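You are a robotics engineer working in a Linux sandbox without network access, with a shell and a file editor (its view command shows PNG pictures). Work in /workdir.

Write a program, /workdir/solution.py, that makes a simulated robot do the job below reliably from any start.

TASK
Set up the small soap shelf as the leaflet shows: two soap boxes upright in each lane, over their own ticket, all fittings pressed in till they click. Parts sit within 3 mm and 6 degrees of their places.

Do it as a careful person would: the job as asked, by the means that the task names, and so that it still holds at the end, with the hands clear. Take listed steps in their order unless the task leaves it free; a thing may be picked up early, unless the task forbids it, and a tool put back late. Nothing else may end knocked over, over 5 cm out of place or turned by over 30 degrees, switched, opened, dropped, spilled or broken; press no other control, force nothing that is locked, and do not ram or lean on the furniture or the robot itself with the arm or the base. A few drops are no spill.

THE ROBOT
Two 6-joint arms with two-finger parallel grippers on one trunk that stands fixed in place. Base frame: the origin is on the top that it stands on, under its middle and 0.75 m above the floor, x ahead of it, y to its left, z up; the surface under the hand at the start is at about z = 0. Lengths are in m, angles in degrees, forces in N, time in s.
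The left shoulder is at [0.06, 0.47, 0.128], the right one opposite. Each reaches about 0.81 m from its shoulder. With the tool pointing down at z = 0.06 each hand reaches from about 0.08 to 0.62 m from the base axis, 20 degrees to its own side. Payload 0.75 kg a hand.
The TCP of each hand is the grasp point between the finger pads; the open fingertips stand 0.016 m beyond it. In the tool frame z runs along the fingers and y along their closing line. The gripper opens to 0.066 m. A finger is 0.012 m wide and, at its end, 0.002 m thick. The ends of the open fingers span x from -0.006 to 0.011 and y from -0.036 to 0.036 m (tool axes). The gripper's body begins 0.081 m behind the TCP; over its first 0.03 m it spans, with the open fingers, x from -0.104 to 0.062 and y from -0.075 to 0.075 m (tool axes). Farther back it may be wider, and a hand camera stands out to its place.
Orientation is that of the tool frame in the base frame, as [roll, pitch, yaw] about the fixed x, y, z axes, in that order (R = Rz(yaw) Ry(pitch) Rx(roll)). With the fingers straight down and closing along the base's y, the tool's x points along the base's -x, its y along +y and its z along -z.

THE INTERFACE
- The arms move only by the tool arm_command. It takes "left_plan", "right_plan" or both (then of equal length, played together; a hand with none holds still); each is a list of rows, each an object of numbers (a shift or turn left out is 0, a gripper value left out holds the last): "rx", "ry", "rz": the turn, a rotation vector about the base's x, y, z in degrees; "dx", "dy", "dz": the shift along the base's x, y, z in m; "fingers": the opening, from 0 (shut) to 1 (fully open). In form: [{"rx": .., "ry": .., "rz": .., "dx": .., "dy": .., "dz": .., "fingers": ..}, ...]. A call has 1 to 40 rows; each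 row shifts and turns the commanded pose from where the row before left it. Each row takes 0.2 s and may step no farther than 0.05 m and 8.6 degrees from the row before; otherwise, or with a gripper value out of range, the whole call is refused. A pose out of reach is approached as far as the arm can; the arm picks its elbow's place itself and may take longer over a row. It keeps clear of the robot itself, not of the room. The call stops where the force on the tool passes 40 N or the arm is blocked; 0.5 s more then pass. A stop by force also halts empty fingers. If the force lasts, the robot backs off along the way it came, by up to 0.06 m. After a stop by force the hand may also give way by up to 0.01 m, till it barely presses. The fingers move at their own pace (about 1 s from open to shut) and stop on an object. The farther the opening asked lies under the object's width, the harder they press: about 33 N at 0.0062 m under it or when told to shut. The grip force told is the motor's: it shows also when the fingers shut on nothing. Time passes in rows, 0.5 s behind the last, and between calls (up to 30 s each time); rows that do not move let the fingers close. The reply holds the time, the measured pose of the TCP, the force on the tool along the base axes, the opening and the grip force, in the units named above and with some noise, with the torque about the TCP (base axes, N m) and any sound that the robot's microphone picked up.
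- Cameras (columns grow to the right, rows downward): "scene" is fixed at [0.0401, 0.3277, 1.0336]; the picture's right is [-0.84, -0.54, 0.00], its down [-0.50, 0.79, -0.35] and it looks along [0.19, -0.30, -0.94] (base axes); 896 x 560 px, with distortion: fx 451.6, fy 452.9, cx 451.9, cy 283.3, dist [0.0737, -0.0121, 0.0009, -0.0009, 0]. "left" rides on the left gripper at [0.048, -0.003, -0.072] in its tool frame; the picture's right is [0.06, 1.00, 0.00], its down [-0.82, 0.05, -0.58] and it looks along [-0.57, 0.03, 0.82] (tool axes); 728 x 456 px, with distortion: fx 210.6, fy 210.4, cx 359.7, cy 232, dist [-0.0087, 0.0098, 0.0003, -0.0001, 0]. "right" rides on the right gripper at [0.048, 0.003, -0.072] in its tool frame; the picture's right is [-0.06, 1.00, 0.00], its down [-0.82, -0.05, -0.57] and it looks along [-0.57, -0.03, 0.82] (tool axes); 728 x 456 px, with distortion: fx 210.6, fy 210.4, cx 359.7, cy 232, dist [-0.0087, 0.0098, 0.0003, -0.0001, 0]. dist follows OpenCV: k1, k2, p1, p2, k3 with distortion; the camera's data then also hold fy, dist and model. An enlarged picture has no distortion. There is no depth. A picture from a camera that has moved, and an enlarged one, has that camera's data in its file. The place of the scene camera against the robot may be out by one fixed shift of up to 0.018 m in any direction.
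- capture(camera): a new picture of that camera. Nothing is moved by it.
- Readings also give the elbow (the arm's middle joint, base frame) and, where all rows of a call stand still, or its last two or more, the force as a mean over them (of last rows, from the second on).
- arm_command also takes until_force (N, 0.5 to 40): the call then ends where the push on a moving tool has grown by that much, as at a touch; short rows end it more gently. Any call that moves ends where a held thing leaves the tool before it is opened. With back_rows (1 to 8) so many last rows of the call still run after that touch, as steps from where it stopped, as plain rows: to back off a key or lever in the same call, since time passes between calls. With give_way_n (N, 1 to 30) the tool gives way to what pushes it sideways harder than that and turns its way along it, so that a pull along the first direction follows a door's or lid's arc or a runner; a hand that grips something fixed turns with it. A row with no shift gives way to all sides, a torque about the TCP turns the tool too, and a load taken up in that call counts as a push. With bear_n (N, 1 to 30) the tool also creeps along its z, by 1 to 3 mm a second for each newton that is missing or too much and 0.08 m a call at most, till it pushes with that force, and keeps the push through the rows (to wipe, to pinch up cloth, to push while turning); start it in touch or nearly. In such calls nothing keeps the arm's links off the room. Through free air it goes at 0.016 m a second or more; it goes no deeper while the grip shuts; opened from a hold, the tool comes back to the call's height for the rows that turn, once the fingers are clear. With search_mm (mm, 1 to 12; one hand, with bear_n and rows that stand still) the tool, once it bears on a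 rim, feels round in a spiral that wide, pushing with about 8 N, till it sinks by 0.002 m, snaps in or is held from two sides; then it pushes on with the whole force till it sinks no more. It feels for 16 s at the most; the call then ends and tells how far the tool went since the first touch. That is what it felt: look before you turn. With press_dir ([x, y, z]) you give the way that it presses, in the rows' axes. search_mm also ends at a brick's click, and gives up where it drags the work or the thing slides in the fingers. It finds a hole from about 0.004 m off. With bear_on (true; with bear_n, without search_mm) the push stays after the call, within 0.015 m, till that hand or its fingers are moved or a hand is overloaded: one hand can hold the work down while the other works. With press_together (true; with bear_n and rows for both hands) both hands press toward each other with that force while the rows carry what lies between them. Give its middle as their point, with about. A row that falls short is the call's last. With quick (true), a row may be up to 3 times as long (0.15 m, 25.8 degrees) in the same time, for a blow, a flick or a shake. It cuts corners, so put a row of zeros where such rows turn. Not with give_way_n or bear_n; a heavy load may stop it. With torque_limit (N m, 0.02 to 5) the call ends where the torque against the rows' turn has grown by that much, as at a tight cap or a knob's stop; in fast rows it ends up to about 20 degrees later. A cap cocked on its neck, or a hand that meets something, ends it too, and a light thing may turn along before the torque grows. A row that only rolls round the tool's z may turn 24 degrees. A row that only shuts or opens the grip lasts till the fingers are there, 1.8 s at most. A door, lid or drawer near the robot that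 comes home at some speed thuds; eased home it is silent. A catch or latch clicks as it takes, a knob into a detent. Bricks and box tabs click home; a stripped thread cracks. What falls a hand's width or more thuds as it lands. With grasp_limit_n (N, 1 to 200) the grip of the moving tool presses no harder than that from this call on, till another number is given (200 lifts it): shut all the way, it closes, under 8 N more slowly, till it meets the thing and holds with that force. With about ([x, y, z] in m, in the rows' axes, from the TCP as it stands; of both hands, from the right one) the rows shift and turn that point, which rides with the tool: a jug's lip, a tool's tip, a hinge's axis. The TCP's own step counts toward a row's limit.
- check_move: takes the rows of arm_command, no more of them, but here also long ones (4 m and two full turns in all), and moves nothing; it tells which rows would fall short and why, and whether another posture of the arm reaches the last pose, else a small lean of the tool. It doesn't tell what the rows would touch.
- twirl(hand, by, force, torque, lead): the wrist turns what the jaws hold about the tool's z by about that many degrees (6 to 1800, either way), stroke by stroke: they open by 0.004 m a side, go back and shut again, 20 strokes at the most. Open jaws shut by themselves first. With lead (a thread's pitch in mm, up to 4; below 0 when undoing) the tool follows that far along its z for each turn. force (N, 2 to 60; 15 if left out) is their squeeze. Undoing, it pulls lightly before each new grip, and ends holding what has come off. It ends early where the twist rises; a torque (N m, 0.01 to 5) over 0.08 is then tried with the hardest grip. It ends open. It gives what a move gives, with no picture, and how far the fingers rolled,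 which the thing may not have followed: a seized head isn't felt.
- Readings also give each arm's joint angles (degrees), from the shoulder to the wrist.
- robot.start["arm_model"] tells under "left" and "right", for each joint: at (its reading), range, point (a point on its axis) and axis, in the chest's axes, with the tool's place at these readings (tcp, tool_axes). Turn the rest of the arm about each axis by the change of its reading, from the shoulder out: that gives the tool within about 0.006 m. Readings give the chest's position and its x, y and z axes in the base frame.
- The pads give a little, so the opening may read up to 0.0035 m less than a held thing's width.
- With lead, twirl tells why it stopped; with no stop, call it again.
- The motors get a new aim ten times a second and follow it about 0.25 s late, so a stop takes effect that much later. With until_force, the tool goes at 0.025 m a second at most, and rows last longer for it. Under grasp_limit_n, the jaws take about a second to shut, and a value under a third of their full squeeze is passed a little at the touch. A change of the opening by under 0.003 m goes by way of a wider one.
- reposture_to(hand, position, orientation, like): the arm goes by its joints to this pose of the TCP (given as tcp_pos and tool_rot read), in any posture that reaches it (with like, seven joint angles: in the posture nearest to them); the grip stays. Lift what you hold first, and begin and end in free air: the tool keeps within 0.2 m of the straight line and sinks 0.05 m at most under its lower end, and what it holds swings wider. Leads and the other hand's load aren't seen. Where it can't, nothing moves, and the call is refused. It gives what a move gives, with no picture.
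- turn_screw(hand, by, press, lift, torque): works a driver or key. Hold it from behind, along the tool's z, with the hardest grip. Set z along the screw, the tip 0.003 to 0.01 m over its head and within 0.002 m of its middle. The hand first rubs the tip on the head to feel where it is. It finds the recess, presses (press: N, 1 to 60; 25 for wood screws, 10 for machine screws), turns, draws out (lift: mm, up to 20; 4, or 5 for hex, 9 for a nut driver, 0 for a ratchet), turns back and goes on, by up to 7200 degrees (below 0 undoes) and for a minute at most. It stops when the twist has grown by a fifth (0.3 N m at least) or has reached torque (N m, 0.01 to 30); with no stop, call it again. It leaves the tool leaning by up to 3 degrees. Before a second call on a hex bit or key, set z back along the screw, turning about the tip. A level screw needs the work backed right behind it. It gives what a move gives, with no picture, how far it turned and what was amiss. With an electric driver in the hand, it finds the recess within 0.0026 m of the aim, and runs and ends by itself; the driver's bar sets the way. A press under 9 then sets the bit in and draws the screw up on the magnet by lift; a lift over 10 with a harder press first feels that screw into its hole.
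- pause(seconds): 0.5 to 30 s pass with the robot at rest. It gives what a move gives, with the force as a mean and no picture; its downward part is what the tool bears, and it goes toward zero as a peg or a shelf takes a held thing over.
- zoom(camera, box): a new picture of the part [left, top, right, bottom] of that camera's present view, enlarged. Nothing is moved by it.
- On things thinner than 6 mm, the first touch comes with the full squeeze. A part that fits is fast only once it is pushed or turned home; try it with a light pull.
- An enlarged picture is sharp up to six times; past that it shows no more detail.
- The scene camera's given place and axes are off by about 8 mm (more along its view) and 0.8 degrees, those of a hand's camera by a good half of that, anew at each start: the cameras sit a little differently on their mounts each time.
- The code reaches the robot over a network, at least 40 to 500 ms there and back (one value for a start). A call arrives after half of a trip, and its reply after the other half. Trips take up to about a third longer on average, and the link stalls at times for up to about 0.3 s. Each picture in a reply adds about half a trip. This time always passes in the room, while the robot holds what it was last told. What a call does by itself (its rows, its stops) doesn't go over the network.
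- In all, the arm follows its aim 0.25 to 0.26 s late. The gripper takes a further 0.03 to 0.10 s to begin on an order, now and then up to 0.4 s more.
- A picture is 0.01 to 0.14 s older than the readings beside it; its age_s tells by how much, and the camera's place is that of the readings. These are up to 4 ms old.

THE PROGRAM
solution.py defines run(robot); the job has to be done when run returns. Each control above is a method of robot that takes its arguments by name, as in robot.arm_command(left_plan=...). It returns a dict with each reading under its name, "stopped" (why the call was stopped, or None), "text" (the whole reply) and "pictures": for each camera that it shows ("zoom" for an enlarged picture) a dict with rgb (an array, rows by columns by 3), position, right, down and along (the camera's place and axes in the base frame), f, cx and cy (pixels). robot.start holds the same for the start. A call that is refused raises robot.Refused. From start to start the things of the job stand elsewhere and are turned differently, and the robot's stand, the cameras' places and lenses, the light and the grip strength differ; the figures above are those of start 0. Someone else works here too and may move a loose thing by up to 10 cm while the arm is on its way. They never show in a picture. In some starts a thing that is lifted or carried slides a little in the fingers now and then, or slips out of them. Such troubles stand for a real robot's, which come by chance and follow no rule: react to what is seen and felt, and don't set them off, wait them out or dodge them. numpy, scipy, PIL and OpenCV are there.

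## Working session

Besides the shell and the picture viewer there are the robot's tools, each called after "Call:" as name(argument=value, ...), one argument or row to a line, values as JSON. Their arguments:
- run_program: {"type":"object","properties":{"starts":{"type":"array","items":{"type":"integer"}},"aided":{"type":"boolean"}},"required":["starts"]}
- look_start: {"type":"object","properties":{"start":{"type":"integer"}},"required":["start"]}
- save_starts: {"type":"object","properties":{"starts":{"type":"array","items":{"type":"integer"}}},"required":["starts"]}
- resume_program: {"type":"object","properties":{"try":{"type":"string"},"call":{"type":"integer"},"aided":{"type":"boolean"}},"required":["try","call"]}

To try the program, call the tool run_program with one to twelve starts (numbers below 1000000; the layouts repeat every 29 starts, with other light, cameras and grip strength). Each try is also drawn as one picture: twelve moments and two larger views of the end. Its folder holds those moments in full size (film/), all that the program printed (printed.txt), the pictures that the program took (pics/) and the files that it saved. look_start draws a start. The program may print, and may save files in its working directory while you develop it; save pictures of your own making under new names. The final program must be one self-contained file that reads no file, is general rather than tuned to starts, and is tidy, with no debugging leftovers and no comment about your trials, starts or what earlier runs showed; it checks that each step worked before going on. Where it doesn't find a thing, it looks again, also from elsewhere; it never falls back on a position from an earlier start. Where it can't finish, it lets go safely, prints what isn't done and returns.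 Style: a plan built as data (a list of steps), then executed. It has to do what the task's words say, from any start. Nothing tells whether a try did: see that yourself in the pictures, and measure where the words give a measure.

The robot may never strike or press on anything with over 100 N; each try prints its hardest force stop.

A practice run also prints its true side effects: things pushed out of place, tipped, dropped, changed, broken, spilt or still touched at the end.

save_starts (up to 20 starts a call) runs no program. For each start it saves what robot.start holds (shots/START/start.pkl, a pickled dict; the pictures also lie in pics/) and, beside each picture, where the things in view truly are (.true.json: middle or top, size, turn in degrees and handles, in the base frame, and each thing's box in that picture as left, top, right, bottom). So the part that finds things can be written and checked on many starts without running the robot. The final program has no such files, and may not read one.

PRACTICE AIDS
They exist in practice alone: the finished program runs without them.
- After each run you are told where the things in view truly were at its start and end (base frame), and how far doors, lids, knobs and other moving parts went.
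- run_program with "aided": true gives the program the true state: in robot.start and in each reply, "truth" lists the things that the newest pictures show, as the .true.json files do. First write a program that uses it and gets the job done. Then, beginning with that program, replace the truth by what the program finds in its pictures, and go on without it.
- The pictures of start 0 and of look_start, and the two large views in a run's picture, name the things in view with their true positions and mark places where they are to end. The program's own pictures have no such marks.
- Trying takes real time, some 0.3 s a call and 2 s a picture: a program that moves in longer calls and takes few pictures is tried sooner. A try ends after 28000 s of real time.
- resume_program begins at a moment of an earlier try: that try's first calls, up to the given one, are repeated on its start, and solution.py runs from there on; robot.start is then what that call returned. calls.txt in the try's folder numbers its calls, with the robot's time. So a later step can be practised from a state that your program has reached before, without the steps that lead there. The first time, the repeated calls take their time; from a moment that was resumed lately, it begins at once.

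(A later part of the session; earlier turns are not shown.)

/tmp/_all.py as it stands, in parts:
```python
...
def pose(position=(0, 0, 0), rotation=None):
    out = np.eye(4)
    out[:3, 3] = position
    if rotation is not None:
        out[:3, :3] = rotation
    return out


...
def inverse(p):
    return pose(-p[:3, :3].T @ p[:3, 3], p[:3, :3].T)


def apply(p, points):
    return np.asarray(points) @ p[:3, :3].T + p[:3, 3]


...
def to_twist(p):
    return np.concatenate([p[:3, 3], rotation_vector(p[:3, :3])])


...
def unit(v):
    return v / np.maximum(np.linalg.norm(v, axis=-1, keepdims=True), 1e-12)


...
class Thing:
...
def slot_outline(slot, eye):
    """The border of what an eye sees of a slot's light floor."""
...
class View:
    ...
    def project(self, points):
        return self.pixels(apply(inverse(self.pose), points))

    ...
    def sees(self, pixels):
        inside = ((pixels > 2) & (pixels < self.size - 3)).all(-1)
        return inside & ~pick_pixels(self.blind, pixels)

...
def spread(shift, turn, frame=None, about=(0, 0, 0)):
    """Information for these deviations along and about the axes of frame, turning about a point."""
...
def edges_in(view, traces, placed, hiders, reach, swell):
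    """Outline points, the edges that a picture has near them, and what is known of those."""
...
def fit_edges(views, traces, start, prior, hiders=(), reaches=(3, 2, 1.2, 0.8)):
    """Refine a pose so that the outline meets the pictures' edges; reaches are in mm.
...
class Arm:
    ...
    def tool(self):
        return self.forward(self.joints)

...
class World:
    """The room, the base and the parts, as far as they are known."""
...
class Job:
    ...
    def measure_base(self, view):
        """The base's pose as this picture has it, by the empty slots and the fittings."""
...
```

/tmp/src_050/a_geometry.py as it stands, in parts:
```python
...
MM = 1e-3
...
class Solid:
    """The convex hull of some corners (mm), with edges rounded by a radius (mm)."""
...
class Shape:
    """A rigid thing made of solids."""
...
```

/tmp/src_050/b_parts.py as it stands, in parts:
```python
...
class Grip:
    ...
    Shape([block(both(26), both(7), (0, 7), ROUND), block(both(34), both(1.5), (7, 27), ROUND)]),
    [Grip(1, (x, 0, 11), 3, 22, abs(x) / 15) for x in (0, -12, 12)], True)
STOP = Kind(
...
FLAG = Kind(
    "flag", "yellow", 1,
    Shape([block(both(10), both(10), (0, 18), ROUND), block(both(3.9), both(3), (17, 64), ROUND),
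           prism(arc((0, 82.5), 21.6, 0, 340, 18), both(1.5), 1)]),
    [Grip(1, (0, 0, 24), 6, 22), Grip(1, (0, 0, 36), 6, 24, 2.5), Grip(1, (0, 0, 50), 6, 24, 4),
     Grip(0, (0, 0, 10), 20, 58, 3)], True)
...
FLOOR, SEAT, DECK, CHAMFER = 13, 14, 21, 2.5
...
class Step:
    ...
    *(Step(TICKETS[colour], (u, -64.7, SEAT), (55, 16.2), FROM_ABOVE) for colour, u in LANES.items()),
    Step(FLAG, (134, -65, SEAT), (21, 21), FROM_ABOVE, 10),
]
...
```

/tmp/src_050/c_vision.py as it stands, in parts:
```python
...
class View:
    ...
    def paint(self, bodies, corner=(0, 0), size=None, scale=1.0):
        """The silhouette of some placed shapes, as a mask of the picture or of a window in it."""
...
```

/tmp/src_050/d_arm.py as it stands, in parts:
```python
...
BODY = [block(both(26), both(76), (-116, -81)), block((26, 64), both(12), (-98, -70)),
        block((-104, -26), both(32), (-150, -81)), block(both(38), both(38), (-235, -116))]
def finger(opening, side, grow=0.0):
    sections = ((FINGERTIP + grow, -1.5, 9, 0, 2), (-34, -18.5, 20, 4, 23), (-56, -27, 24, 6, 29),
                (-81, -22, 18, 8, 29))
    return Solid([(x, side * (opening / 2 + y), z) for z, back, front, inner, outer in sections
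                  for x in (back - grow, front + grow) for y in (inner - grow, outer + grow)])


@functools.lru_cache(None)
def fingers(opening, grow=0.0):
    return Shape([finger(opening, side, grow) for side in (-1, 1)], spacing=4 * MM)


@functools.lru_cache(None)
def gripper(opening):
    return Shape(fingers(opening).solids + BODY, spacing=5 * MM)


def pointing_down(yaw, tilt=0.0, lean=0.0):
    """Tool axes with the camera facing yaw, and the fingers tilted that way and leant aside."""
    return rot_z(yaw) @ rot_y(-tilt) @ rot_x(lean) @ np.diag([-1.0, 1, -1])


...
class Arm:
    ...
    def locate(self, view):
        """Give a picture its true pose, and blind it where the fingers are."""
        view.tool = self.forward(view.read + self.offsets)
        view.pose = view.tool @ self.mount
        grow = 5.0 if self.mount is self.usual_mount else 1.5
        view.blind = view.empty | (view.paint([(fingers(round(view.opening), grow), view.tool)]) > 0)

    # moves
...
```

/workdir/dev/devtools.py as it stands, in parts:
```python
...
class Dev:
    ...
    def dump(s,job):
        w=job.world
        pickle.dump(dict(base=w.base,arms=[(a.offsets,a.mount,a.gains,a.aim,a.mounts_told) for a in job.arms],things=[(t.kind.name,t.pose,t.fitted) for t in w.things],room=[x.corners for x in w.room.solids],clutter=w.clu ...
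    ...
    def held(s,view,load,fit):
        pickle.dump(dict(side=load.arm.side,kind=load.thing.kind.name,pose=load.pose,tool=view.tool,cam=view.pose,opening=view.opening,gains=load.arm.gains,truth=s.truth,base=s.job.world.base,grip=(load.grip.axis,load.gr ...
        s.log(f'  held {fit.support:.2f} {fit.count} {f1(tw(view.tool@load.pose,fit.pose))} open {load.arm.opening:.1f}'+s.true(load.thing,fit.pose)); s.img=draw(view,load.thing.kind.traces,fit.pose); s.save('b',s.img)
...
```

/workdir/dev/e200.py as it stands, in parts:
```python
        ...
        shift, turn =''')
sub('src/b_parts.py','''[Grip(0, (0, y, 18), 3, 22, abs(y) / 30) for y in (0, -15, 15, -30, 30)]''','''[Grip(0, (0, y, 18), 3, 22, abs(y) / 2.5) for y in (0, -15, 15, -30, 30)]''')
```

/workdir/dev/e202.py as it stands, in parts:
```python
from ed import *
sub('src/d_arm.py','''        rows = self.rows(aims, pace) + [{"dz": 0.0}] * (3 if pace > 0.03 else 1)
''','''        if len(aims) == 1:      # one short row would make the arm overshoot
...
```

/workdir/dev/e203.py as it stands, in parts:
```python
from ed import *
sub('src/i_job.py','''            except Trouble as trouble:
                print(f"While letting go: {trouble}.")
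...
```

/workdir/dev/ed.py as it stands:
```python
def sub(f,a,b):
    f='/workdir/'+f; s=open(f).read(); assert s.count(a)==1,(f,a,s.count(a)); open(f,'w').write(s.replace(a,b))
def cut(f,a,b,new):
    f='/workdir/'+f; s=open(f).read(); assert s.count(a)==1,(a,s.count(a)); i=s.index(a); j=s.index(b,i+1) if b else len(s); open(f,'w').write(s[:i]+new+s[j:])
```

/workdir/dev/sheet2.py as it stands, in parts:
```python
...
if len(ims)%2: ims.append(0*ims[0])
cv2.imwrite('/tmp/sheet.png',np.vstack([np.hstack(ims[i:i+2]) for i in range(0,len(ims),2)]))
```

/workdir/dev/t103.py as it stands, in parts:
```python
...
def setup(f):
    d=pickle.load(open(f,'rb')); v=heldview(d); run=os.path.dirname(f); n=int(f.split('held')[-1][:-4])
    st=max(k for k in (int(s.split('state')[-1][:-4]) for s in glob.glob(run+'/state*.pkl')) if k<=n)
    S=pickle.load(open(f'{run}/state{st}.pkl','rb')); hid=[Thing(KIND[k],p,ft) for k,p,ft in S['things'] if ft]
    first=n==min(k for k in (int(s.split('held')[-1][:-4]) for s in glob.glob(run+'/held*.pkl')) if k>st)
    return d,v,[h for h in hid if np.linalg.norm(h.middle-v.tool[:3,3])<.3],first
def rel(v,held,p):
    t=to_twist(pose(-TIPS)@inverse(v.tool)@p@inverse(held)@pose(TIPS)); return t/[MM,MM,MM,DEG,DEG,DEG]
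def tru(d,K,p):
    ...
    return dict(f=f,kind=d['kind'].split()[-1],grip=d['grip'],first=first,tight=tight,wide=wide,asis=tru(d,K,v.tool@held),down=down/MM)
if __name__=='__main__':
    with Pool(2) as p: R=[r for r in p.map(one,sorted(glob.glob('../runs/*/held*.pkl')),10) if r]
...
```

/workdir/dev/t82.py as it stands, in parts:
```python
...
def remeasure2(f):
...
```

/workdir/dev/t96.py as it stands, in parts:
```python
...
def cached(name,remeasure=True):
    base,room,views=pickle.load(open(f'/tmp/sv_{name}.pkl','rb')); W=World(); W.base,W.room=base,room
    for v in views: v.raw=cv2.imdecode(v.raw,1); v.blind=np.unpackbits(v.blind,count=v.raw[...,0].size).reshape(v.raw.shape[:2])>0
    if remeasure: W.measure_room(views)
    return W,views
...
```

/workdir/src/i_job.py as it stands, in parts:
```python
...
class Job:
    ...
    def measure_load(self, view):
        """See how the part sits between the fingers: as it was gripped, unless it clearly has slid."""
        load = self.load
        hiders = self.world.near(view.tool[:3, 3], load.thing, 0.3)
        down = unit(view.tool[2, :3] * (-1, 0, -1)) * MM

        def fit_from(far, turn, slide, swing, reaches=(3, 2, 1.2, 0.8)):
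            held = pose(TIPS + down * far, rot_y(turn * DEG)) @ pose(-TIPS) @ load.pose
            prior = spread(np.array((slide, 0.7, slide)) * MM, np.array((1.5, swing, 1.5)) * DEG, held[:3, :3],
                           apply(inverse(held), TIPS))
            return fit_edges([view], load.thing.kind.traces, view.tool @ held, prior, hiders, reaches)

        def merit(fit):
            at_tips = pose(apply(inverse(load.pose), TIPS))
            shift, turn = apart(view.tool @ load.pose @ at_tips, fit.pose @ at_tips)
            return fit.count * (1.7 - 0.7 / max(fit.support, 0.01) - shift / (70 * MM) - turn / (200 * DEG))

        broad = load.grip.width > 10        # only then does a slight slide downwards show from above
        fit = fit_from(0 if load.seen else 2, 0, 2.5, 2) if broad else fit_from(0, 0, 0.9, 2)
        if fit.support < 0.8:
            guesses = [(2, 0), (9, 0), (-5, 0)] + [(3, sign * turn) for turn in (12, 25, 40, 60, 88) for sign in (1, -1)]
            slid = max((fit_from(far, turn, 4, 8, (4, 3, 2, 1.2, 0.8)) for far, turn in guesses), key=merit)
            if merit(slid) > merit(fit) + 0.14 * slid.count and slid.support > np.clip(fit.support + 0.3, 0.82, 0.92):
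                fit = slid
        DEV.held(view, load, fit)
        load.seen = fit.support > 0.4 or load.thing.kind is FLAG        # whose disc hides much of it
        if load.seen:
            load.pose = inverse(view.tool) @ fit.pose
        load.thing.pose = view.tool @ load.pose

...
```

```bash
cd /workdir/dev; sed -n 165,230p ../src/c_vision.py; grep -n "NEAREST" ../src/*.py | head; cat /tmp/t115b.txt
```

```text
        keep[keep] = np.where(colour[keep] == other.kind.colour, np.isinf(begins),
                              begins > 1 - 1.5 * MM / np.linalg.norm(rays, axis=1))
    return point[keep], out[keep], colour[keep]


def image_normals(view, to_camera, point, out):
    """Pixels of outline points, the edge's unit normal there and pixels per metre along it."""
    at = apply(to_camera, point)
    plane = unit(np.cross(at, np.cross(out @ to_camera[:3, :3].T, at)))
    normal = unit(plane[:, :2] / view.focal)
    return view.pixels(at), normal, view.focal[0] / np.maximum(at[:, 2], 0.01)


def find_edges(view, pixels, normal, colours, reach):
    """How far along each normal the colour falls off, and whether it clearly does."""
    steps = np.arange(-reach - 2.5, reach + 2.6, 0.5)
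    line = pixels[:, None] + normal[:, None] * steps[:, None]
    side = normal[:, None, ::-1] * [1, -1]
    fall = np.zeros((len(pixels), len(steps) - 4))
    for colour in set(colours):
        rows = colours == colour
        values = sum(sample(view.map(colour), line[rows] + k * side[rows]) for k in (-1, 0, 1)) / 3
        fall[rows] = values[:, :-4] - values[:, 4:]
    rgb = sum(sample(view.rgb, line + k * side) for k in (-1, 0, 1))
    contrast = np.linalg.norm(rgb[:, :-4] - rgb[:, 4:], axis=2)
    steps = steps[2:-2]
    peak = (fall >= np.roll(fall, 1, 1)) & (fall >= np.roll(fall, -1, 1)) & (np.abs(steps) <= reach)
    merit = peak * np.minimum(fall, 0.5) * (1 - 0.6 * (steps / (reach + 1.5)) ** 2)
    merit *= view.sees(line[:, 2:-2])
    best = merit.argmax(1)
    rows = np.arange(len(best))
    clear = merit[rows, best] > 0.07
    near = np.abs(np.arange(len(steps)) - best[:, None]) <= 2
    best = np.clip((contrast * near * (fall > 0)).argmax(1), 1, len(steps) - 2)
    left, mid, right = (contrast[rows, best + k] for k in (-1, 0, 1))
    nudge = np.clip(0.5 * (left - right) / np.minimum(left - 2 * mid + right, -1e-6), -0.5, 0.5)
    return steps[best] + 0.5 * nudge, clear


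def pixel_rates(view, to_camera, point, normal):
    """How far each point moves along its normal (pixels) for a twist in the thing's frame."""
    at = apply(to_camera, point)
    scaled = normal * view.focal / at[:, 2:]
    rate = np.c_[scaled, -(scaled * at[:, :2]).sum(1) / at[:, 2]] @ to_camera[:3, :3]
    return np.c_[rate, np.cross(point, rate)]


def spread(shift, turn, frame=None, about=(0, 0, 0)):
    """Information for these deviations along and about the axes of frame, turning about a point."""
    sigma = np.r_[np.broadcast_to(shift, 3), np.broadcast_to(turn, 3)]
    axes = np.eye(3) if frame is None else frame
    change = np.kron(np.eye(2), axes)
    change[:3, 3:] = axes @ np.cross(np.eye(3), about).T
    return change.T @ np.diag(sigma ** -2.0) @ change


def edges_in(view, traces, placed, hiders, reach, swell):
    """Outline points, the edges that a picture has near them, and what is known of those."""
    point, out, colours = outline_in(view, traces, placed, hiders)
    if len(point) >= 12:
        pixels, normal, scale = image_normals(view, inverse(view.pose) @ placed, point, out)
        reach = float(np.ceil(np.clip(reach * MM * np.median(scale), 2, 40)))
        offset, clear = find_edges(view, pixels + normal * swell, normal, colours, reach)
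        return view, point, pixels + normal * (offset[:, None] + swell), normal, clear, reach, scale


../src/c_vision.py:3:NEAREST = 55 * MM           # what is nearer to a camera is no use for measuring
../src/c_vision.py:159:    keep = view.sees(view.project(world)) & (np.linalg.norm(point - eye, axis=1) > NEAREST)
../src/h_plan.py:39:            too_near = np.mean(np.linalg.norm(kind.shape.outline(eye)[0] - eye, axis=1) < NEAREST)
layout 22 051_start51/state81.pkl 72s: ticket relay; divider relay; box relay; box relay; stop relay c0.7 [662.9 320.3] (14, -12.5, 40); ticket relay
layout 23 051_start52/state81.pkl 73s: FAIL front fence ['[620.8 399.0 13.5]']; box relay; box relay; box relay; stop relay; ticket relay; ticket relay
```

```bash
cd /workdir/dev; cat > sheet3.py <<'EOF'
from t103 import *
def marked(v,K,p,hid=(),k=4,half=(70,75)):
    e=edges_in(v,K.traces,p,hid,.8,0.); c=v.project(apply(v.tool,TIPS)[None])[0].astype(int); x0,y0=c[0]-half[0],max(c[1]-half[1]-10,0)
    im=np.uint8(np.clip(v.raw[y0:y0+2*half[1],x0:x0+2*half[0]]*v.balance*1.3,0,255)); im=cv2.resize(im,None,fx=k,fy=k,interpolation=cv2.INTER_CUBIC)[:,:,::-1].copy()
    if e:
        _,pt,edge,normal,clear,reach,scale=e; px=v.project(apply(p,pt)); err=((edge-px)*normal).sum(1)
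        for q,cl,er,s in zip(px,clear,err,scale): cv2.circle(im,tuple(((q-(x0,y0)+.5)*k).astype(int).tolist()),2,(0,255,0) if cl and abs(er)<max(1,.4*MM*s) else ((0,0,255) if cl else (255,0,0)),-1)
    return im
if __name__=='__main__':
    ims=[]
    for f in sys.argv[1:]:
        if not f.endswith('pkl'): f=max((g for g in glob.glob(f'../runs/{f}/held*.pkl')),key=lambda g:int(g.split('held')[-1][:-4]))
        d,v,load,fit=remeasure2(f); a=marked(v,load.thing.kind,fit.pose,k=3); cv2.putText(a,f'{f[8:-4]} {fit.support:.2f}',(4,20),0,.6,(0,0,255),2); ims.append(a)
    while len(ims)%4: ims.append(0*ims[0])
    cv2.imwrite('/tmp/sheet.png',np.vstack([np.hstack(ims[i:i+4]) for i in range(0,len(ims),4)]))
EOF
python3 sheet3.py 051_start49 051_start51 051_start55 051_start56 051_start54 049_start28 ../runs/051_start57/held632.pkl ../runs/051_start57/held749.pkl
```

```text
(no output)
```

View /tmp/sheet.png

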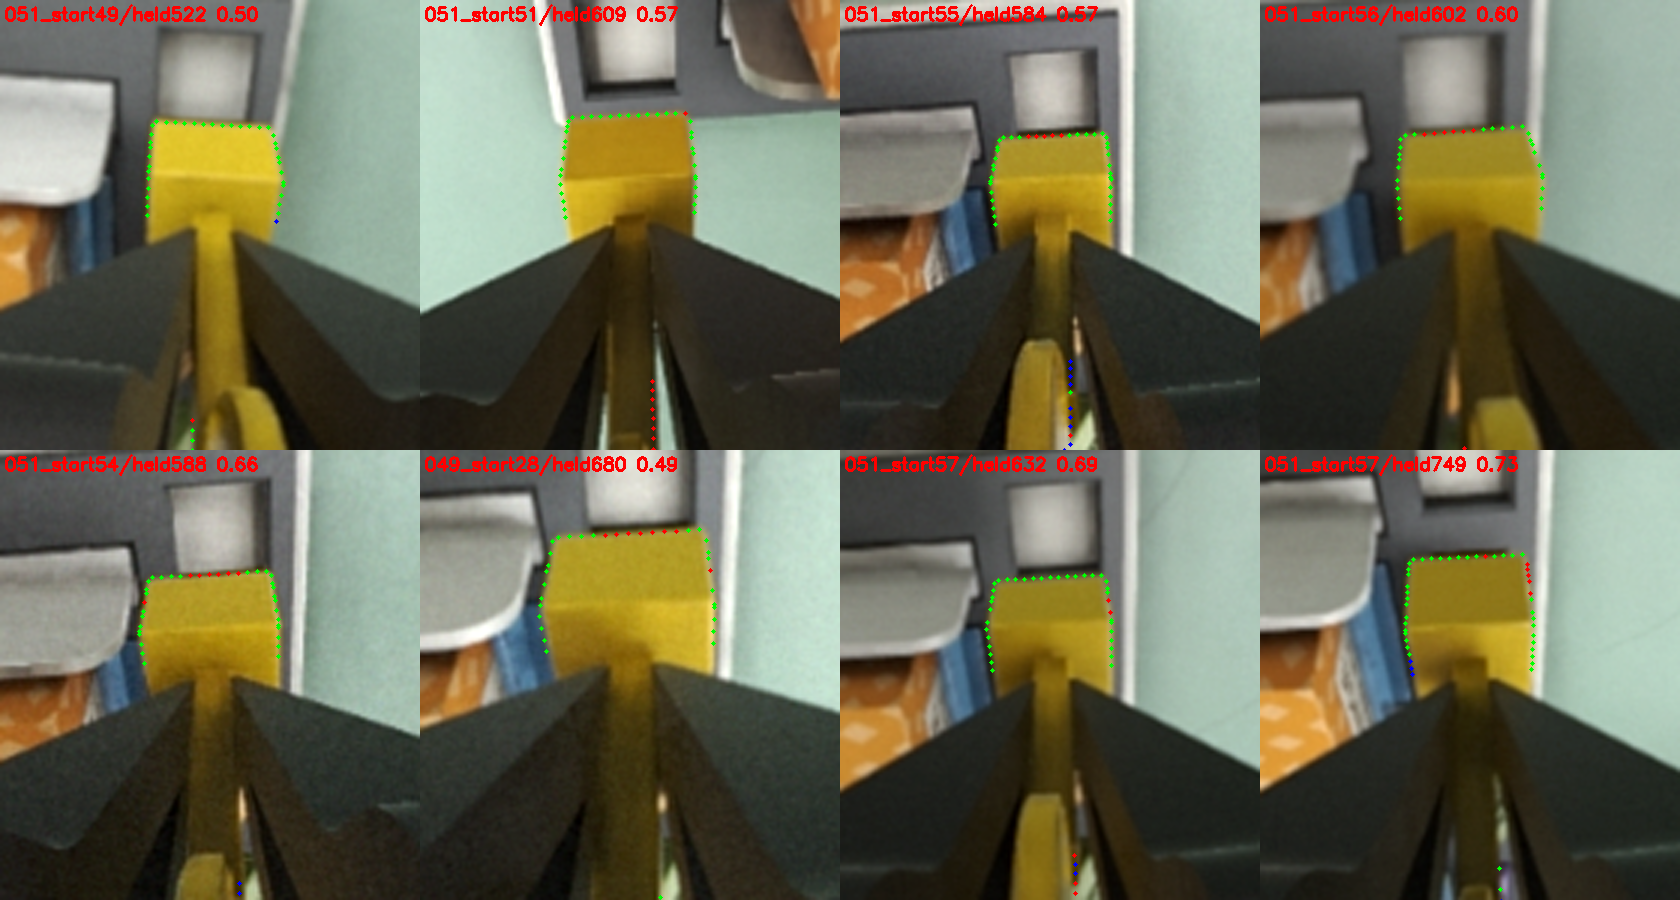

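```bash
cd /workdir/dev; cat t96.py | head -30; ls /tmp/sv_*.pkl | wc -l; cat > t117.py <<'EOF'
from t96 import *
ims=[]
for f in sorted(glob.glob('/tmp/sv_*.pkl')):
    name=f[8:-4]
    if not name.startswith(('047','049')): continue
    try: got=cached(name)
    except Exception as e: print(name,e); continue
    views=[g for g in got if isinstance(g,list)][0] if isinstance(got,tuple) else got
    sts=sorted(glob.glob(f'../runs/{name}/state*.pkl'),key=lambda f:int(f.split('state')[-1][:-4]))
    d=pickle.load(open(sts[0],'rb')); P=[p for k,p,ft in d['things'] if k=='flag']
    if not P: continue
    P=P[0]; c=apply(P,np.array([0,0,.0825])); row=[]
    for sign in(1,-1):
        best=None
        for v in views:
            e=v.pose[:3,3]-c; face=sign*unit(e)@P[:3,1]; px=v.project(c[None])
            if face>.35 and v.sees(px)[0]:
                s=face/np.linalg.norm(e)**2
                if not best or s>best[0]: best=(s,v,px[0],np.linalg.norm(e))
        if best:
            s,v,px,dist=best; r=int(.04*v.focal[0]/apply(inverse(v.pose),c)[2]); im=np.pad(np.uint8(np.clip(v.raw*v.balance,0,255)),((200,200),(200,200),(0,0)))
            x,y=(px+200).astype(int); row.append(cv2.resize(im[y-r:y+r,x-r:x+r,::-1],(200,200),interpolation=cv2.INTER_CUBIC))
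        else: row.append(np.zeros((200,200,3),'u1'))
    ims.append(np.hstack(row))
while len(ims)%4: ims.append(0*ims[0])
cv2.imwrite('/tmp/sheet.png',np.vstack([np.hstack(ims[i:i+4]) for i in range(0,len(ims),4)]))
EOF
python3 t117.py
```

```text
from replay import *
from multiprocessing import Pool
def one(run):
    out='/tmp/sv_'+os.path.basename(run)+'.pkl'
    if os.path.exists(out): return
    try: job,views=surveyed(run,False)
    except Exception as e: print(run,repr(e)); return
    for v in views: v.arm=None; v.raw=cv2.imencode('.png',v.raw)[1]; v.blind=np.packbits(v.blind)
    pickle.dump((job.world.base,job.world.room,views),open(out,'wb'))
def cached(name,remeasure=True):
    base,room,views=pickle.load(open(f'/tmp/sv_{name}.pkl','rb')); W=World(); W.base,W.room=base,room
    for v in views: v.raw=cv2.imdecode(v.raw,1); v.blind=np.unpackbits(v.blind,count=v.raw[...,0].size).reshape(v.raw.shape[:2])>0
    if remeasure: W.measure_room(views)
    return W,views
if __name__=='__main__':
    with Pool(2) as p: p.map(one,sorted(glob.glob('/workdir/runs/04[379]_*')+glob.glob('/workdir/runs/037_*')),1)
33
```

View /tmp/sheet.png

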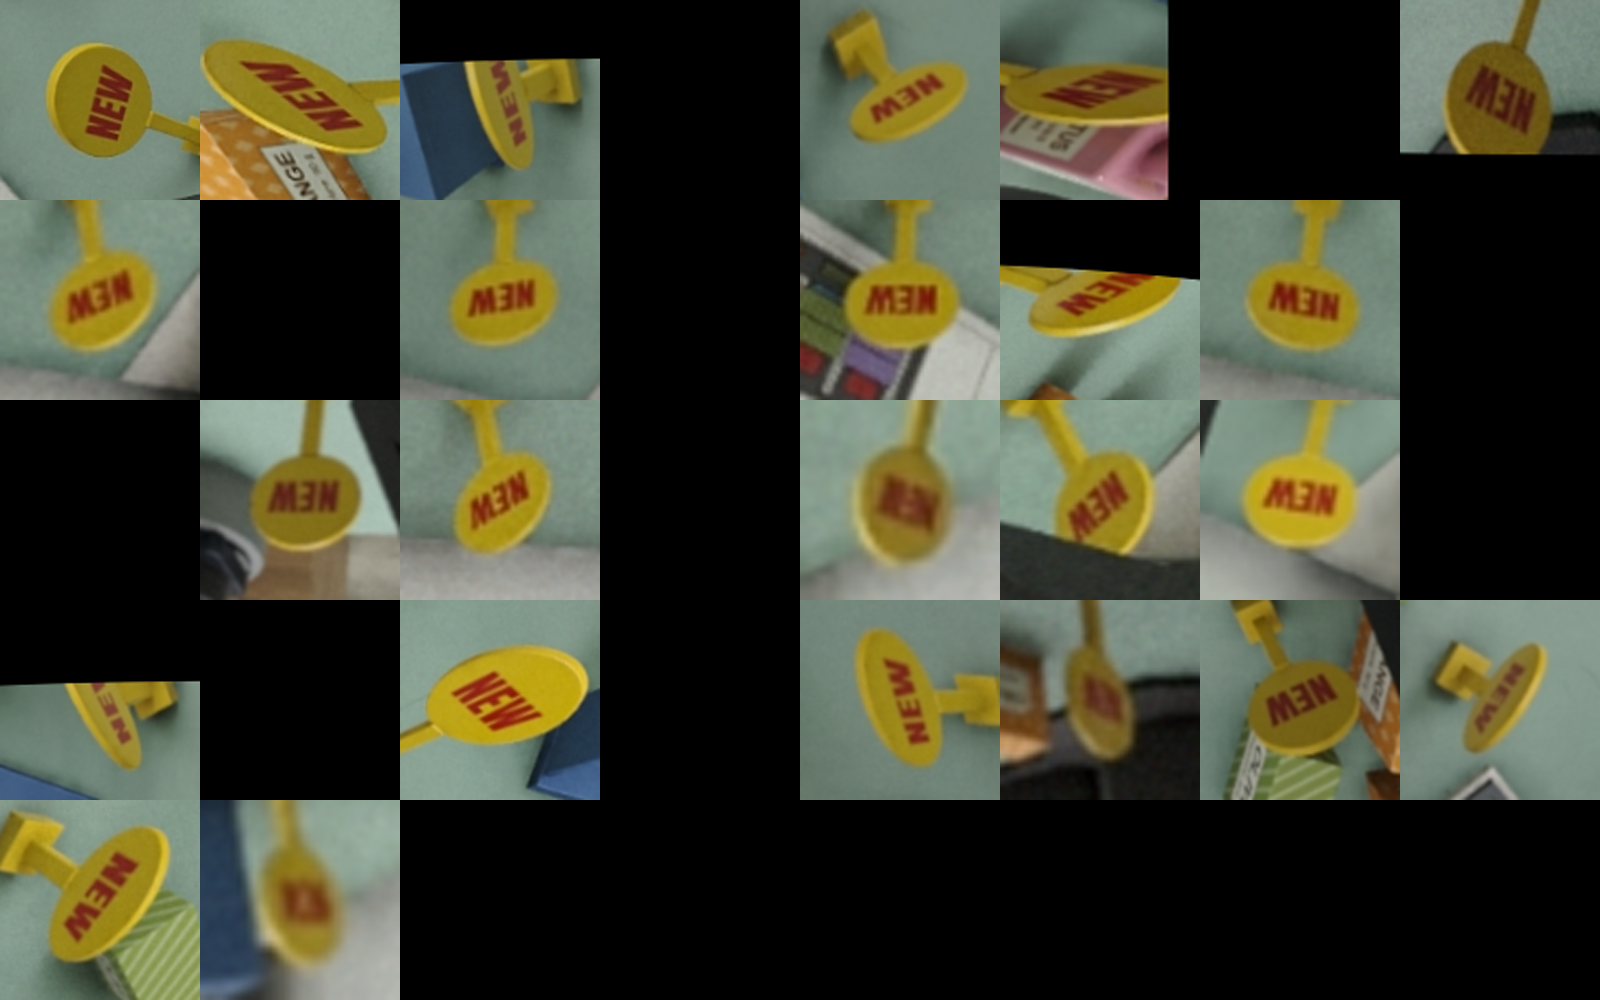

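```bash
cd /workdir/dev; cat /tmp/t115b.txt; cat > t118.py <<'EOF'
import glob,re,sys
import numpy as np
from collections import defaultdict
D=defaultdict(list)
for run in sorted(glob.glob('../runs/0[45][13579]_*')):
    try: T=open(run+'/log.txt').read()
    except: continue
    for blk in T.split('\n#'):
        L=blk.split('\n')
        if 'final' not in L[0] or 'box' in L[0] or 'TROUBLE' in blk: continue
        s=[i for i,l in enumerate(L) if l.endswith('snap')]
        if not s: continue
        kind=L[0].split(' at ')[0].split()[-1]; u=L[0].split(' at ')[1].split(',')[0]; side=L[0].split('base ')[1].split()[0][0]
        a=[l for l in L[s[0]:] if l.startswith('    at')]
        if len(a)<2: continue
        v=np.array(a[1].split('[')[1].split(']')[0].split(),float); w=any('wiggle' in l for l in L)
        D[kind,'all'].append([*v,w]); D[kind,side].append([*v,w]); D[kind,'u'+u].append([*v,w])
for k in sorted(D):
    X=np.array(D[k]); print(k,len(X),'mean',np.round(X.mean(0),2),'sd',np.round(X.std(0)[:3],2))
EOF
python3 t118.py
```

```text
layout 22 051_start51/state81.pkl 72s: ticket relay; divider relay; box relay; box relay; stop relay c0.7 [662.9 320.3] (14, -12.5, 40); ticket relay
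layout 23 051_start52/state81.pkl 73s: FAIL front fence ['[620.8 399.0 13.5]']; box relay; box relay; box relay; stop relay; ticket relay; ticket relay
layout 24 051_start53/state81.pkl 38s: divider relay; box relay; stop relay; ticket relay
layout 25 051_start54/state81.pkl 31s: box relay
layout 26 051_start55/state81.pkl 26s: divider relay; stop relay
layout 27 051_start56/state81.pkl 34s: divider relay; stop relay
layout 28 051_start57/state81.pkl 35s: box relay; box relay; ticket relay
('divider', 'all') 132 mean [-0.02  0.16  0.03  0.14] sd [0.46 0.49 1.11]
('divider', 'l') 106 mean [-0.05  0.13 -0.07  0.14] sd [0.43 0.45 1.12]
('divider', 'r') 26 mean [0.11 0.27 0.43 0.15] sd [0.56 0.61 0.94]
('divider', 'u-126') 34 mean [0.05 0.16 0.07 0.06] sd [0.41 0.37 1.3 ]
('divider', 'u-42') 34 mean [-0.14  0.25 -0.33  0.12] sd [0.48 0.35 0.93]
('divider', 'u126') 31 mean [0.18 0.29 0.49 0.13] sd [0.44 0.6  1.02]
('divider', 'u42') 33 mean [-0.15 -0.08 -0.07  0.27] sd [0.43 0.53 0.98]
('fence', 'all') 94 mean [0.18 0.02 0.27 0.12] sd [0.69 0.34 1.38]
('fence', 'l') 91 mean [0.2  0.   0.26 0.12] sd [0.69 0.33 1.4 ]
('fence', 'r') 3 mean [-0.37  0.37  0.63  0.  ] sd [0.31 0.34 0.63]
('fence', 'u-84') 31 mean [ 0.36 -0.01  0.14  0.1 ] sd [0.66 0.34 1.36]
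('fence', 'u0') 32 mean [0.35 0.02 0.27 0.03] sd [0.67 0.36 1.36]
('fence', 'u84') 31 mean [-0.17  0.04  0.41  0.23] sd [0.59 0.32 1.41]
('flag', 'all') 25 mean [0.7  0.49 0.04 0.52] sd [0.62 0.76 0.96]
('flag', 'l') 2 mean [1.55 1.   1.15 0.  ] sd [0.15 0.   0.05]
('flag', 'r') 23 mean [ 0.63  0.45 -0.06  0.57] sd [0.59 0.77 0.94]
('flag', 'u134') 25 mean [0.7  0.49 0.04 0.52] sd [0.62 0.76 0.96]
('stop', 'all') 89 mean [ 0.05 -0.27 -0.52  0.12] sd [0.46 0.58 0.81]
('stop', 'l') 68 mean [-0.04 -0.29 -0.54  0.13] sd [0.39 0.54 0.84]
('stop', 'r') 21 mean [ 0.32 -0.21 -0.48  0.1 ] sd [0.55 0.68 0.71]
('stop', 'u-84') 30 mean [-0.01 -0.24 -0.13  0.1 ] sd [0.38 0.36 0.58]
('stop', 'u0') 30 mean [-0.1  -0.43 -0.92  0.1 ] sd [0.38 0.61 0.99]
('stop', 'u84') 29 mean [ 0.26 -0.14 -0.52  0.17] sd [0.53 0.68 0.6 ]
('ticket', 'all') 88 mean [-0.01 -0.15 -0.58  0.03] sd [0.44 0.54 1.09]
('ticket', 'l') 52 mean [-0.09 -0.2  -0.64  0.04] sd [0.4  0.51 1.18]
('ticket', 'r') 36 mean [ 0.12 -0.08 -0.49  0.03] sd [0.46 0.57 0.93]
('ticket', 'u-84') 31 mean [-0.2  -0.14 -0.76  0.03] sd [0.35 0.47 1.12]
('ticket', 'u0') 29 mean [-0.01 -0.11 -0.43  0.03] sd [0.44 0.64 0.91]
('ticket', 'u84') 28 mean [ 0.21 -0.2  -0.53  0.04] sd [0.41 0.5  1.2 ]
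```

```bash
cd /workdir/dev; cat > t119.py <<'EOF'
from t103 import *
def one(f):
    d=pickle.load(open(f,'rb'))
    if d['kind'].split()[-1] not in('flag','ticket') : return
    d,v,hid,first=setup(f)
    if not first: return
    run=os.path.dirname(f); n=int(f.split('held')[-1][:-4]); st=max(k for k in (int(s.split('state')[-1][:-4]) for s in glob.glob(run+'/state*.pkl')) if k<=n)
    S=pickle.load(open(f'{run}/state{st}.pkl','rb')); W=World(); W.base=S['base']; W.things=[Thing(KIND[k],p,ft) for k,p,ft in S['things'] if ft]+[Thing(KIND[d['kind']],v.tool@d['pose'])]
    if np.linalg.norm(v.tool[:2,3]-apply(W.base,np.array([.11,-.065,0]))[:2])>.06: return
    job=Job.__new__(Job); job.world=W; job.done=[PLAN[i] for i in S['done']]; DEV.base=lambda *a:None
    B=job.measure_base(v); out=[]
    for sl in [SLOTS[-1]]:
        fit=fit_edges([v],lambda eye:[(*slot_outline(sl,eye),'bright')],B,spread(np.array((3,3,.01))*MM,.01*DEG),W.things,(2,1.2,.8))
        t=to_twist(inverse(B)@fit.pose)[:2]/MM; eye=apply(inverse(B),v.pose[:3,3])/MM-(134,-65,21)
        if fit.count>12: return d['kind'][-4:],f[8:-4],round(fit.support,2),fit.count,t,eye
if __name__=='__main__':
    with Pool(2) as p: R=[r for r in p.map(one,sorted(glob.glob('../runs/0[45][13579]_*/held[56]??.pkl')),10) if r]
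    for r in R: print(*r[:4],f1(r[4]),f1(r[5]))
    print(np.median([r[4] for r in R],0))
EOF
python3 t119.py
```

```text
cket 041_start45/held577 1.0 18 [0.6 -0.2] [-48.1 32.3 147.7]
cket 043_start47/held552 0.91 21 [0.3 -0.2] [-46.8 41.1 132.7]
cket 043_start58/held539 1.0 24 [0.8 -0.1] [-50.7 -70.5 123.4]
cket 043_start59/held567 1.0 16 [0.4 0.1] [-54.9 30.0 148.1]
cket 043_start60/held565 0.96 23 [0.5 0.3] [-44.9 -58.1 141.3]
cket 043_start61/held615 1.0 14 [0.7 -0.1] [-55.1 28.8 151.5]
flag 043_start61/held633 0.82 14 [-0.2 -0.1] [53.7 -2.8 143.4]
cket 043_start62/held619 0.88 21 [0.6 -0.2] [-54.2 -37.2 140.7]
flag 043_start62/held647 0.68 13 [0.4 1.2] [47.1 -3.7 143.6]
cket 043_start64/held652 0.96 23 [0.5 0.4] [-52.7 -55.8 123.6]
cket 043_start64/held680 0.89 16 [0.6 2.2] [-52.9 -36.0 144.6]
flag 043_start64/held697 0.73 19 [-0.1 -0.4] [51.5 -3.0 148.8]
cket 047_start65/held581 1.0 21 [0.2 0.6] [-53.5 -41.4 139.7]
flag 047_start65/held601 0.88 23 [0.4 -0.0] [61.7 -4.1 136.2]
cket 047_start66/held576 0.81 17 [0.4 0.1] [-54.0 -33.3 148.4]
cket 047_start68/held623 0.82 18 [0.5 0.3] [-48.7 -40.7 154.3]
flag 047_start68/held640 0.81 21 [0.7 0.4] [54.7 0.5 162.3]
cket 047_start69/held583 0.82 18 [0.2 0.8] [-50.7 -46.2 148.4]
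flag 047_start69/held604 0.73 19 [-0.3 -0.1] [64.4 -2.3 151.0]
flag 047_start69/held624 0.68 13 [0.7 0.9] [53.8 0.3 158.2]
cket 047_start70/held575 1.0 24 [0.1 0.1] [-45.9 -42.8 146.5]
flag 047_start70/held596 0.73 19 [-0.2 -0.2] [68.3 -1.4 143.5]
cket 047_start71/held614 0.96 23 [0.3 0.5] [-48.8 -50.5 142.5]
flag 047_start71/held632 0.73 19 [1.0 -0.2] [55.5 0.6 143.0]
cket 047_start72/held573 0.75 15 [0.4 0.2] [-53.7 -37.1 141.3]
flag 047_start72/held591 0.77 20 [0.9 -1.1] [64.8 -5.7 133.0]
cket 049_start20/held595 0.94 16 [0.2 -0.3] [-46.6 66.2 137.7]
flag 049_start20/held615 0.96 25 [0.7 0.4] [61.3 2.2 138.3]
cket 049_start23/held613 1.0 16 [0.5 -0.4] [-51.8 39.5 157.4]
flag 049_start23/held636 0.82 14 [0.6 -1.0] [49.2 1.9 141.0]
cket 049_start24/held647 0.96 23 [0.3 0.5] [-55.3 -50.2 152.8]
flag 049_start24/held666 0.73 19 [0.3 0.1] [-69.1 4.5 154.2]
cket 049_start25/held540 1.0 18 [0.5 0.0] [-49.5 30.0 151.5]
flag 049_start25/held560 0.73 19 [-0.2 -0.1] [60.8 -0.3 143.2]
cket 049_start27/held633 0.96 23 [0.4 -0.3] [-49.6 48.7 145.8]
flag 049_start27/held652 0.73 19 [-0.4 0.0] [78.9 -1.6 137.3]
cket 049_start28/held656 1.0 24 [0.3 0.3] [-45.7 -41.0 148.3]
flag 049_start28/held680 0.73 19 [0.7 -1.0] [48.7 -4.0 130.0]
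cket 051_start49/held501 0.94 16 [0.2 -0.1] [-45.4 65.8 136.0]
flag 051_start49/held522 0.92 24 [0.5 0.6] [55.6 7.5 147.5]
cket 051_start50/held616 0.83 19 [0.6 0.2] [-51.2 -44.2 148.5]
flag 051_start50/held635 0.73 19 [0.4 -0.2] [-64.6 0.7 142.3]
cket 051_start51/held590 0.87 20 [0.4 0.3] [-53.8 -41.8 147.1]
flag 051_start51/held609 0.81 21 [0.3 0.2] [-64.6 3.9 143.8]
cket 051_start53/held612 1.0 24 [0.2 0.4] [-50.4 -45.6 139.8]
flag 051_start53/held632 0.85 22 [0.4 0.4] [-59.9 1.1 142.4]
cket 051_start54/held566 1.0 15 [0.5 -0.0] [-52.7 32.7 154.6]
cket 051_start55/held548 1.0 24 [0.6 0.2] [-53.4 -77.5 128.9]
flag 051_start55/held584 0.77 20 [0.6 0.2] [56.2 -4.2 161.1]
cket 051_start56/held583 1.0 21 [0.4 -0.2] [-50.5 44.9 135.2]
cket 051_start57/held612 1.0 24 [0.2 0.4] [-44.3 -45.1 149.5]
flag 051_start57/held632 0.81 21 [0.7 0.7] [54.4 -3.1 156.5]
[0.42 0.11]
```

```bash
cd /workdir/dev; cat mkres.sh; cat > e204.py <<'EOF'
from ed import *
sub('src/b_parts.py','Step(FLAG, (134, -65, SEAT)','Step(FLAG, (134.5, -64.7, SEAT)')
sub('src/b_parts.py','''    [Grip(1, (x, 0, 11), 3, 22, abs(x) / 15) for x in (0, -12, 12)], True)''','''    [*(Grip(1, (x, 0, 11), 3, 22, abs(x) / 15) for x in (0, -12, 12)),
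     *(Grip(1, (x, 0, 17), 3, 16, 6) for x in (-24, 24))], True)''')
sub('src/i_job.py','''load.seen = fit.support > 0.4 or load.thing.kind is FLAG        # whose disc hides much of it''','''load.seen = fit.support > 0.4''')
sub('src/d_arm.py','''        view.blind = view.empty | (view.paint([(fingers(round(view.opening), grow), view.tool)]) > 0)
''','''        view.blind = view.empty | (view.paint([(fingers(round(view.opening), grow), view.tool)]) > 0)
''')
EOF
python3 e204.py; grep -n "class Solid" -A28 ../src/a_geometry.py; grep -n "def heldview" -A14 t56.py; sed -n 140,168p ../src/c_vision.py
```

```text
#!/bin/bash
# mkres.sh RUN CALL NSTEPS
cat > /workdir/solution.py <<X
import sys; sys.path.insert(0,'/workdir/dev')
from w import *
def run(robot):
    job=restore(robot,'/workdir/runs/$1/state$2.pkl',$2)
    for step in [s for s in PLAN if s not in job.done][:$3]: job.carry_out(step)
    job.let_go()
X
107:class Solid:
108-    """The convex hull of some corners (mm), with edges rounded by a radius (mm)."""
109-
110-    def __init__(self, corners, rounding=0.0):
111-        self.corners = np.array(corners, float) * MM
112-        self.rounding = rounding * MM
113-        hull = ConvexHull(self.corners)
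114-        _, first, face = np.unique(np.round(hull.equations * [1, 1, 1, 100], 4) + 0.0, axis=0,
115-                                   return_index=True, return_inverse=True)
116-        face = face.ravel()
117-        self.normals, self.offsets = hull.equations[first, :3], hull.equations[first, 3]
118-        self.edges = []
119-        for i, others in enumerate(hull.neighbors):
120-            for k, j in enumerate(others):
121-                if j > i and face[i] != face[j]:
122-                    a, b = self.corners[np.delete(hull.simplices[i], k)]
123-                    self.edges.append((a, b, self.normals[face[i]], self.normals[face[j]]))
124-
125-    def distance(self, points):
126-        """A lower bound of each point's distance from the solid; negative inside."""
127-        return (points @ self.normals.T + self.offsets).max(-1)
128-
129-    def entry(self, origin, rays, grow=0.0):
130-        """How far along each ray (in lengths of it) the solid begins; inf for a miss."""
131-        rate = rays @ self.normals.T
132-        rate = np.where(np.abs(rate) < 1e-12, 1e-12, rate)
133-        at = -(self.normals @ origin + self.offsets - grow) / rate
134-        enter = np.where(rate < 0, at, -np.inf).max(1)
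135-        leave = np.where(rate > 0, at, np.inf).min(1)
3:def heldview(d):
4-    v=View.__new__(View); v.raw=cv2.imdecode(d['rgb'],1); v.balance=np.float32([1,1,1]); v.focal,v.centre=d['focal'],d['centre']; v.size=np.array(v.rgb.shape[1::-1]); v.pose=d['cam']; v.tool=d['tool']
5-    v.blind=v.empty|(v.paint([(fingers(round(d['opening']),1.5),d['tool'])])>0); return v
6-def remeasure(f):
7-    d=pickle.load(open(f,'rb')); v=heldview(d); run=os.path.dirname(f); n=int(f.split('held')[-1][:-4])
8-    st=max(k for k in (int(s.split('state')[-1][:-4]) for s in glob.glob(run+'/state*.pkl')) if k<=n)
9-    S=pickle.load(open(f'{run}/state{st}.pkl','rb')); W=World(); W.base=S['base']; W.things=[Thing(KIND[k],p,ft) for k,p,ft in S['things'] if ft]
10-    job=Job.__new__(Job); job.world=W; job.load=Load(None,Thing(KIND[d['kind']],np.eye(4)),None,d['pose'],[]); out={}
11-    DEV.held=lambda view,load,fit: out.update(fit=fit)
12-    job.measure_load(v); DEV.truth=d['truth']; DEV.job=job; DEV.tbase=None
13-    return d,v,job.load,out['fit']
14-if __name__=='__main__':
15-    for f in sys.argv[1:]:
16-        d,v,load,fit=remeasure(f); t=tw(v.tool@d['pose'],fit.pose)
17-        if fit.support<.7 or abs(t[4])>4: print(f[8:],d['kind'],f'{fit.support:.2f}',fit.count,f1(t),DEV.true(load.thing,fit.pose),flush=True)

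# ---------------------------------------------------------------- fitting shapes to edges

@dataclass
class Fit:
    pose: np.ndarray          # of the thing, in the frame of the view's pose
    support: float            # share of its visible outline that was found
    count: int                # outline points found
    weight: np.ndarray        # information about a twist in the thing's own frame


def outline_in(view, traces, placed, hiders):
    """The visible outline: points and outward directions in the thing's frame, and their colours.

    Other things hide it where they stand in front, or behind it in its own colour."""
    eye = apply(inverse(placed), view.pose[:3, 3])
    found = [(point, out, np.full(len(point), colour)) for point, out, colour in traces(eye)]
    point, out, colour = (np.concatenate(column) for column in zip(*found))
    world = apply(placed, point)
    keep = view.sees(view.project(world)) & (np.linalg.norm(point - eye, axis=1) > NEAREST)
    for other in hiders:
        back = inverse(other.pose)
        origin = apply(back, view.pose[:3, 3])
        rays = apply(back, world[keep]) - origin
        begins = other.kind.shape.entry(origin, rays, 0.7 * MM)
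        keep[keep] = np.where(colour[keep] == other.kind.colour, np.isinf(begins),
                              begins > 1 - 1.5 * MM / np.linalg.norm(rays, axis=1))
    return point[keep], out[keep], colour[keep]
```

```bash
cd /workdir/dev; cat > e205.py <<'EOF'
from ed import *
cut('src/d_arm.py','''@functools.lru_cache(None)
def fingers(''','def pointing_down','''@functools.lru_cache(None)
def fingers(opening, grow=0.0):
    """Both fingers, and the slit between them if that is too narrow to see through."""
    pair = [finger(opening, side, grow) for side in (-1, 1)]
    return Shape(pair if opening > 8 else [Solid(np.vstack([solid.corners for solid in pair]) / MM)])


@functools.lru_cache(None)
def gripper(opening):
    return Shape([finger(opening, side) for side in (-1, 1)] + BODY, spacing=5 * MM)


''')
EOF
python3 e205.py; grep -n "fingers(" ../src/*.py | grep -v set_fingers; grep -n "class Shape" -A8 ../src/a_geometry.py; cat > t120.py <<'EOF'
from t103 import *
def one(f):
    d=pickle.load(open(f,'rb'))
    if 'grip' not in d or d['opening']>10: return
    d,v,load,fit=remeasure2(f); t=rel(v,d['pose'],fit.pose); e=tru(d,load.thing.kind,fit.pose) if d['kind']!='flag' else None
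    return d['kind'].split()[-1],f,fit.support,fit.count,t,e,load.seen
if __name__=='__main__':
    with Pool(2) as p: R=[r for r in p.map(one,sorted(glob.glob('../runs/0[345]*/held*.pkl')),10) if r]
    pickle.dump(R,open('/tmp/held4.pkl','wb'))
    for k in('divider','fence','stop','flag'):
        S=[r for r in R if r[0]==k]; print(k,len(S),np.round(np.percentile([r[2] for r in S],[1,5,25,50]),2),np.percentile([r[3] for r in S],[1,5,25,50]))
    for r in R:
        if r[2]<.6 or np.linalg.norm(r[4][[0,2]])>3 or abs(r[4][4])>5: print(r[0],r[1][8:-4],'%.2f %d'%r[2:4],f1(r[4][[0,2,4]]),'' if r[5] is None else f1(r[5]),'' if r[6] else 'LOST')
EOF
timeout 560 python3 t120.py
```

```text
../src/d_arm.py:33:def fingers(opening, grow=0.0):
../src/d_arm.py:158:        view.blind = view.empty | (view.paint([(fingers(round(view.opening), grow), view.tool)]) > 0)
157:class Shape:
158-    """A rigid thing made of solids."""
159-
160-    def __init__(self, solids, spacing=1.5 * MM):
161-        self.solids = solids
162-        self.corners = np.vstack([s.corners for s in solids])
163-        self.middle = (self.corners.min(0) + self.corners.max(0)) / 2
164-        self.half = self.corners.max(0) - self.middle
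165-        self.radius = np.linalg.norm(self.corners - self.middle, axis=1).max()
divider 257 [0.33 0.82 0.95 0.99] [18.04 54.4  77.   85.  ]
fence 165 [0.6  0.7  0.81 0.86] [28.64 33.   37.   40.  ]
stop 209 [0.74 0.83 0.92 0.97] [41.08 52.4  80.   87.  ]
flag 76 [0.02 0.08 0.85 0.97] [ 0.75  3.75 30.   34.  ]
stop 032_start11/held504 0.99 110 [-0.7 2.9 -5.2] [0.7 0.2 2.0 0.8] 
flag 032_start11/held604 0.97 32 [-3.8 9.0 -0.9]  
flag 032_start11/held626 0.88 46 [-1.2 -4.1 25.2]  
flag 032_start11/held635 0.22 7 [0.0 -0.0 -0.0]  LOST
flag 032_start11/held653 0.42 13 [0.0 -0.0 -0.0]  
stop 032_start15/held376 0.94 112 [-0.7 4.7 -12.8] [0.3 0.8 1.6 0.3] 
stop 037_start40/held461 0.73 83 [-0.3 3.2 0.9] [1.0 -1.3 4.7 -2.4] 
divider 037_start45/held144 0.37 33 [-0.2 0.4 -2.6] [-2.1 -1.4 1.1 -2.2] LOST
fence 037_start45/held202 0.96 46 [-0.8 7.0 -0.8]  
stop 037_start47/held486 1.00 61 [-2.7 -3.3 -4.4]  
stop 037_start48/held468 1.00 76 [-1.7 6.2 -7.9]  
stop 037_start48/held471 1.00 76 [-1.9 5.7 -1.8]  
fence 043_start47/held180 0.94 45 [-2.7 6.5 14.7] [4.4 -0.8 4.3 -14.6] 
stop 043_start60/held503 1.00 100 [-2.2 0.3 -9.7] [-0.1 -1.4 2.7 0.3] 
fence 043_start61/held186 0.53 25 [-0.3 0.2 -0.4] [-0.6 -0.8 -3.3 -0.8] 
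fence 043_start61/held227 0.59 29 [-0.2 0.1 -0.3] [-0.5 -0.6 -1.2 0.4] 
stop 043_start61/held521 1.00 80 [-1.0 3.1 0.3] [1.4 0.6 -0.9 0.5] 
divider 043_start61/held92 0.98 118 [1.6 7.5 -1.0] [-0.4 -2.3 8.3 -1.8] 
divider 043_start63/held138 0.87 73 [-1.5 1.0 -7.9] [-1.4 -1.9 -3.2 -5.0] 
stop 043_start64/held572 0.95 86 [-3.6 -1.7 -9.3] [-0.6 -0.5 1.2 1.1] 
stop 044_start60/held498 1.00 99 [-1.2 0.3 -5.8] [-0.0 -0.9 2.2 0.9] 
stop 047_start66/held461 0.78 80 [-1.1 4.0 0.8] [-0.1 0.1 2.4 -0.2] 
stop 047_start66/held498 1.00 106 [2.5 4.7 1.0] [-1.3 -0.9 1.5 3.0] 
stop 047_start66/held501 1.00 106 [-0.3 3.2 -0.3] [-2.6 -1.2 2.1 1.0] 
stop 047_start71/held498 0.96 77 [-1.6 4.1 -5.9] [0.5 0.4 2.5 -0.1] 
divider 049_start22/held163 0.50 25 [0.9 0.0 0.2]  
divider 049_start22/held168 0.51 26 [-0.1 -0.3 0.3]  
divider 049_start22/held171 0.16 7 [0.1 0.1 -0.2]  LOST
divider 049_start22/held176 0.28 13 [0.0 0.0 -0.1]  LOST
divider 049_start22/held181 0.27 12 [-0.2 -0.1 0.2]  LOST
divider 049_start22/held186 0.49 22 [-0.1 0.1 0.1]  
fence 051_start54/held207 0.96 45 [-2.8 3.6 17.0]  
stop 051_start57/held473 0.40 34 [-0.8 -0.2 -1.6]  LOST
stop 051_start57/held476 0.84 107 [1.9 8.0 -11.9]  
flag 051_start57/held644 1.00 30 [-2.2 2.5 -14.0]  
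flag 051_start57/held655 1.00 25 [-1.9 0.8 -16.0]  
flag 051_start57/held672 0.03 1 [-0.0 -0.0 0.0]  LOST
flag 051_start57/held686 0.03 1 [-0.0 -0.0 0.0]  LOST
flag 051_start57/held762 0.07 3 [0.0 0.0 -0.0]  LOST
flag 051_start57/held774 0.11 5 [-0.0 -0.0 0.0]  LOST
flag 051_start57/held781 0.09 4 [-0.1 0.0 -0.0]  LOST
flag 051_start57/held793 0.00 0 [-0.0 -0.0 0.0]  LOST
```

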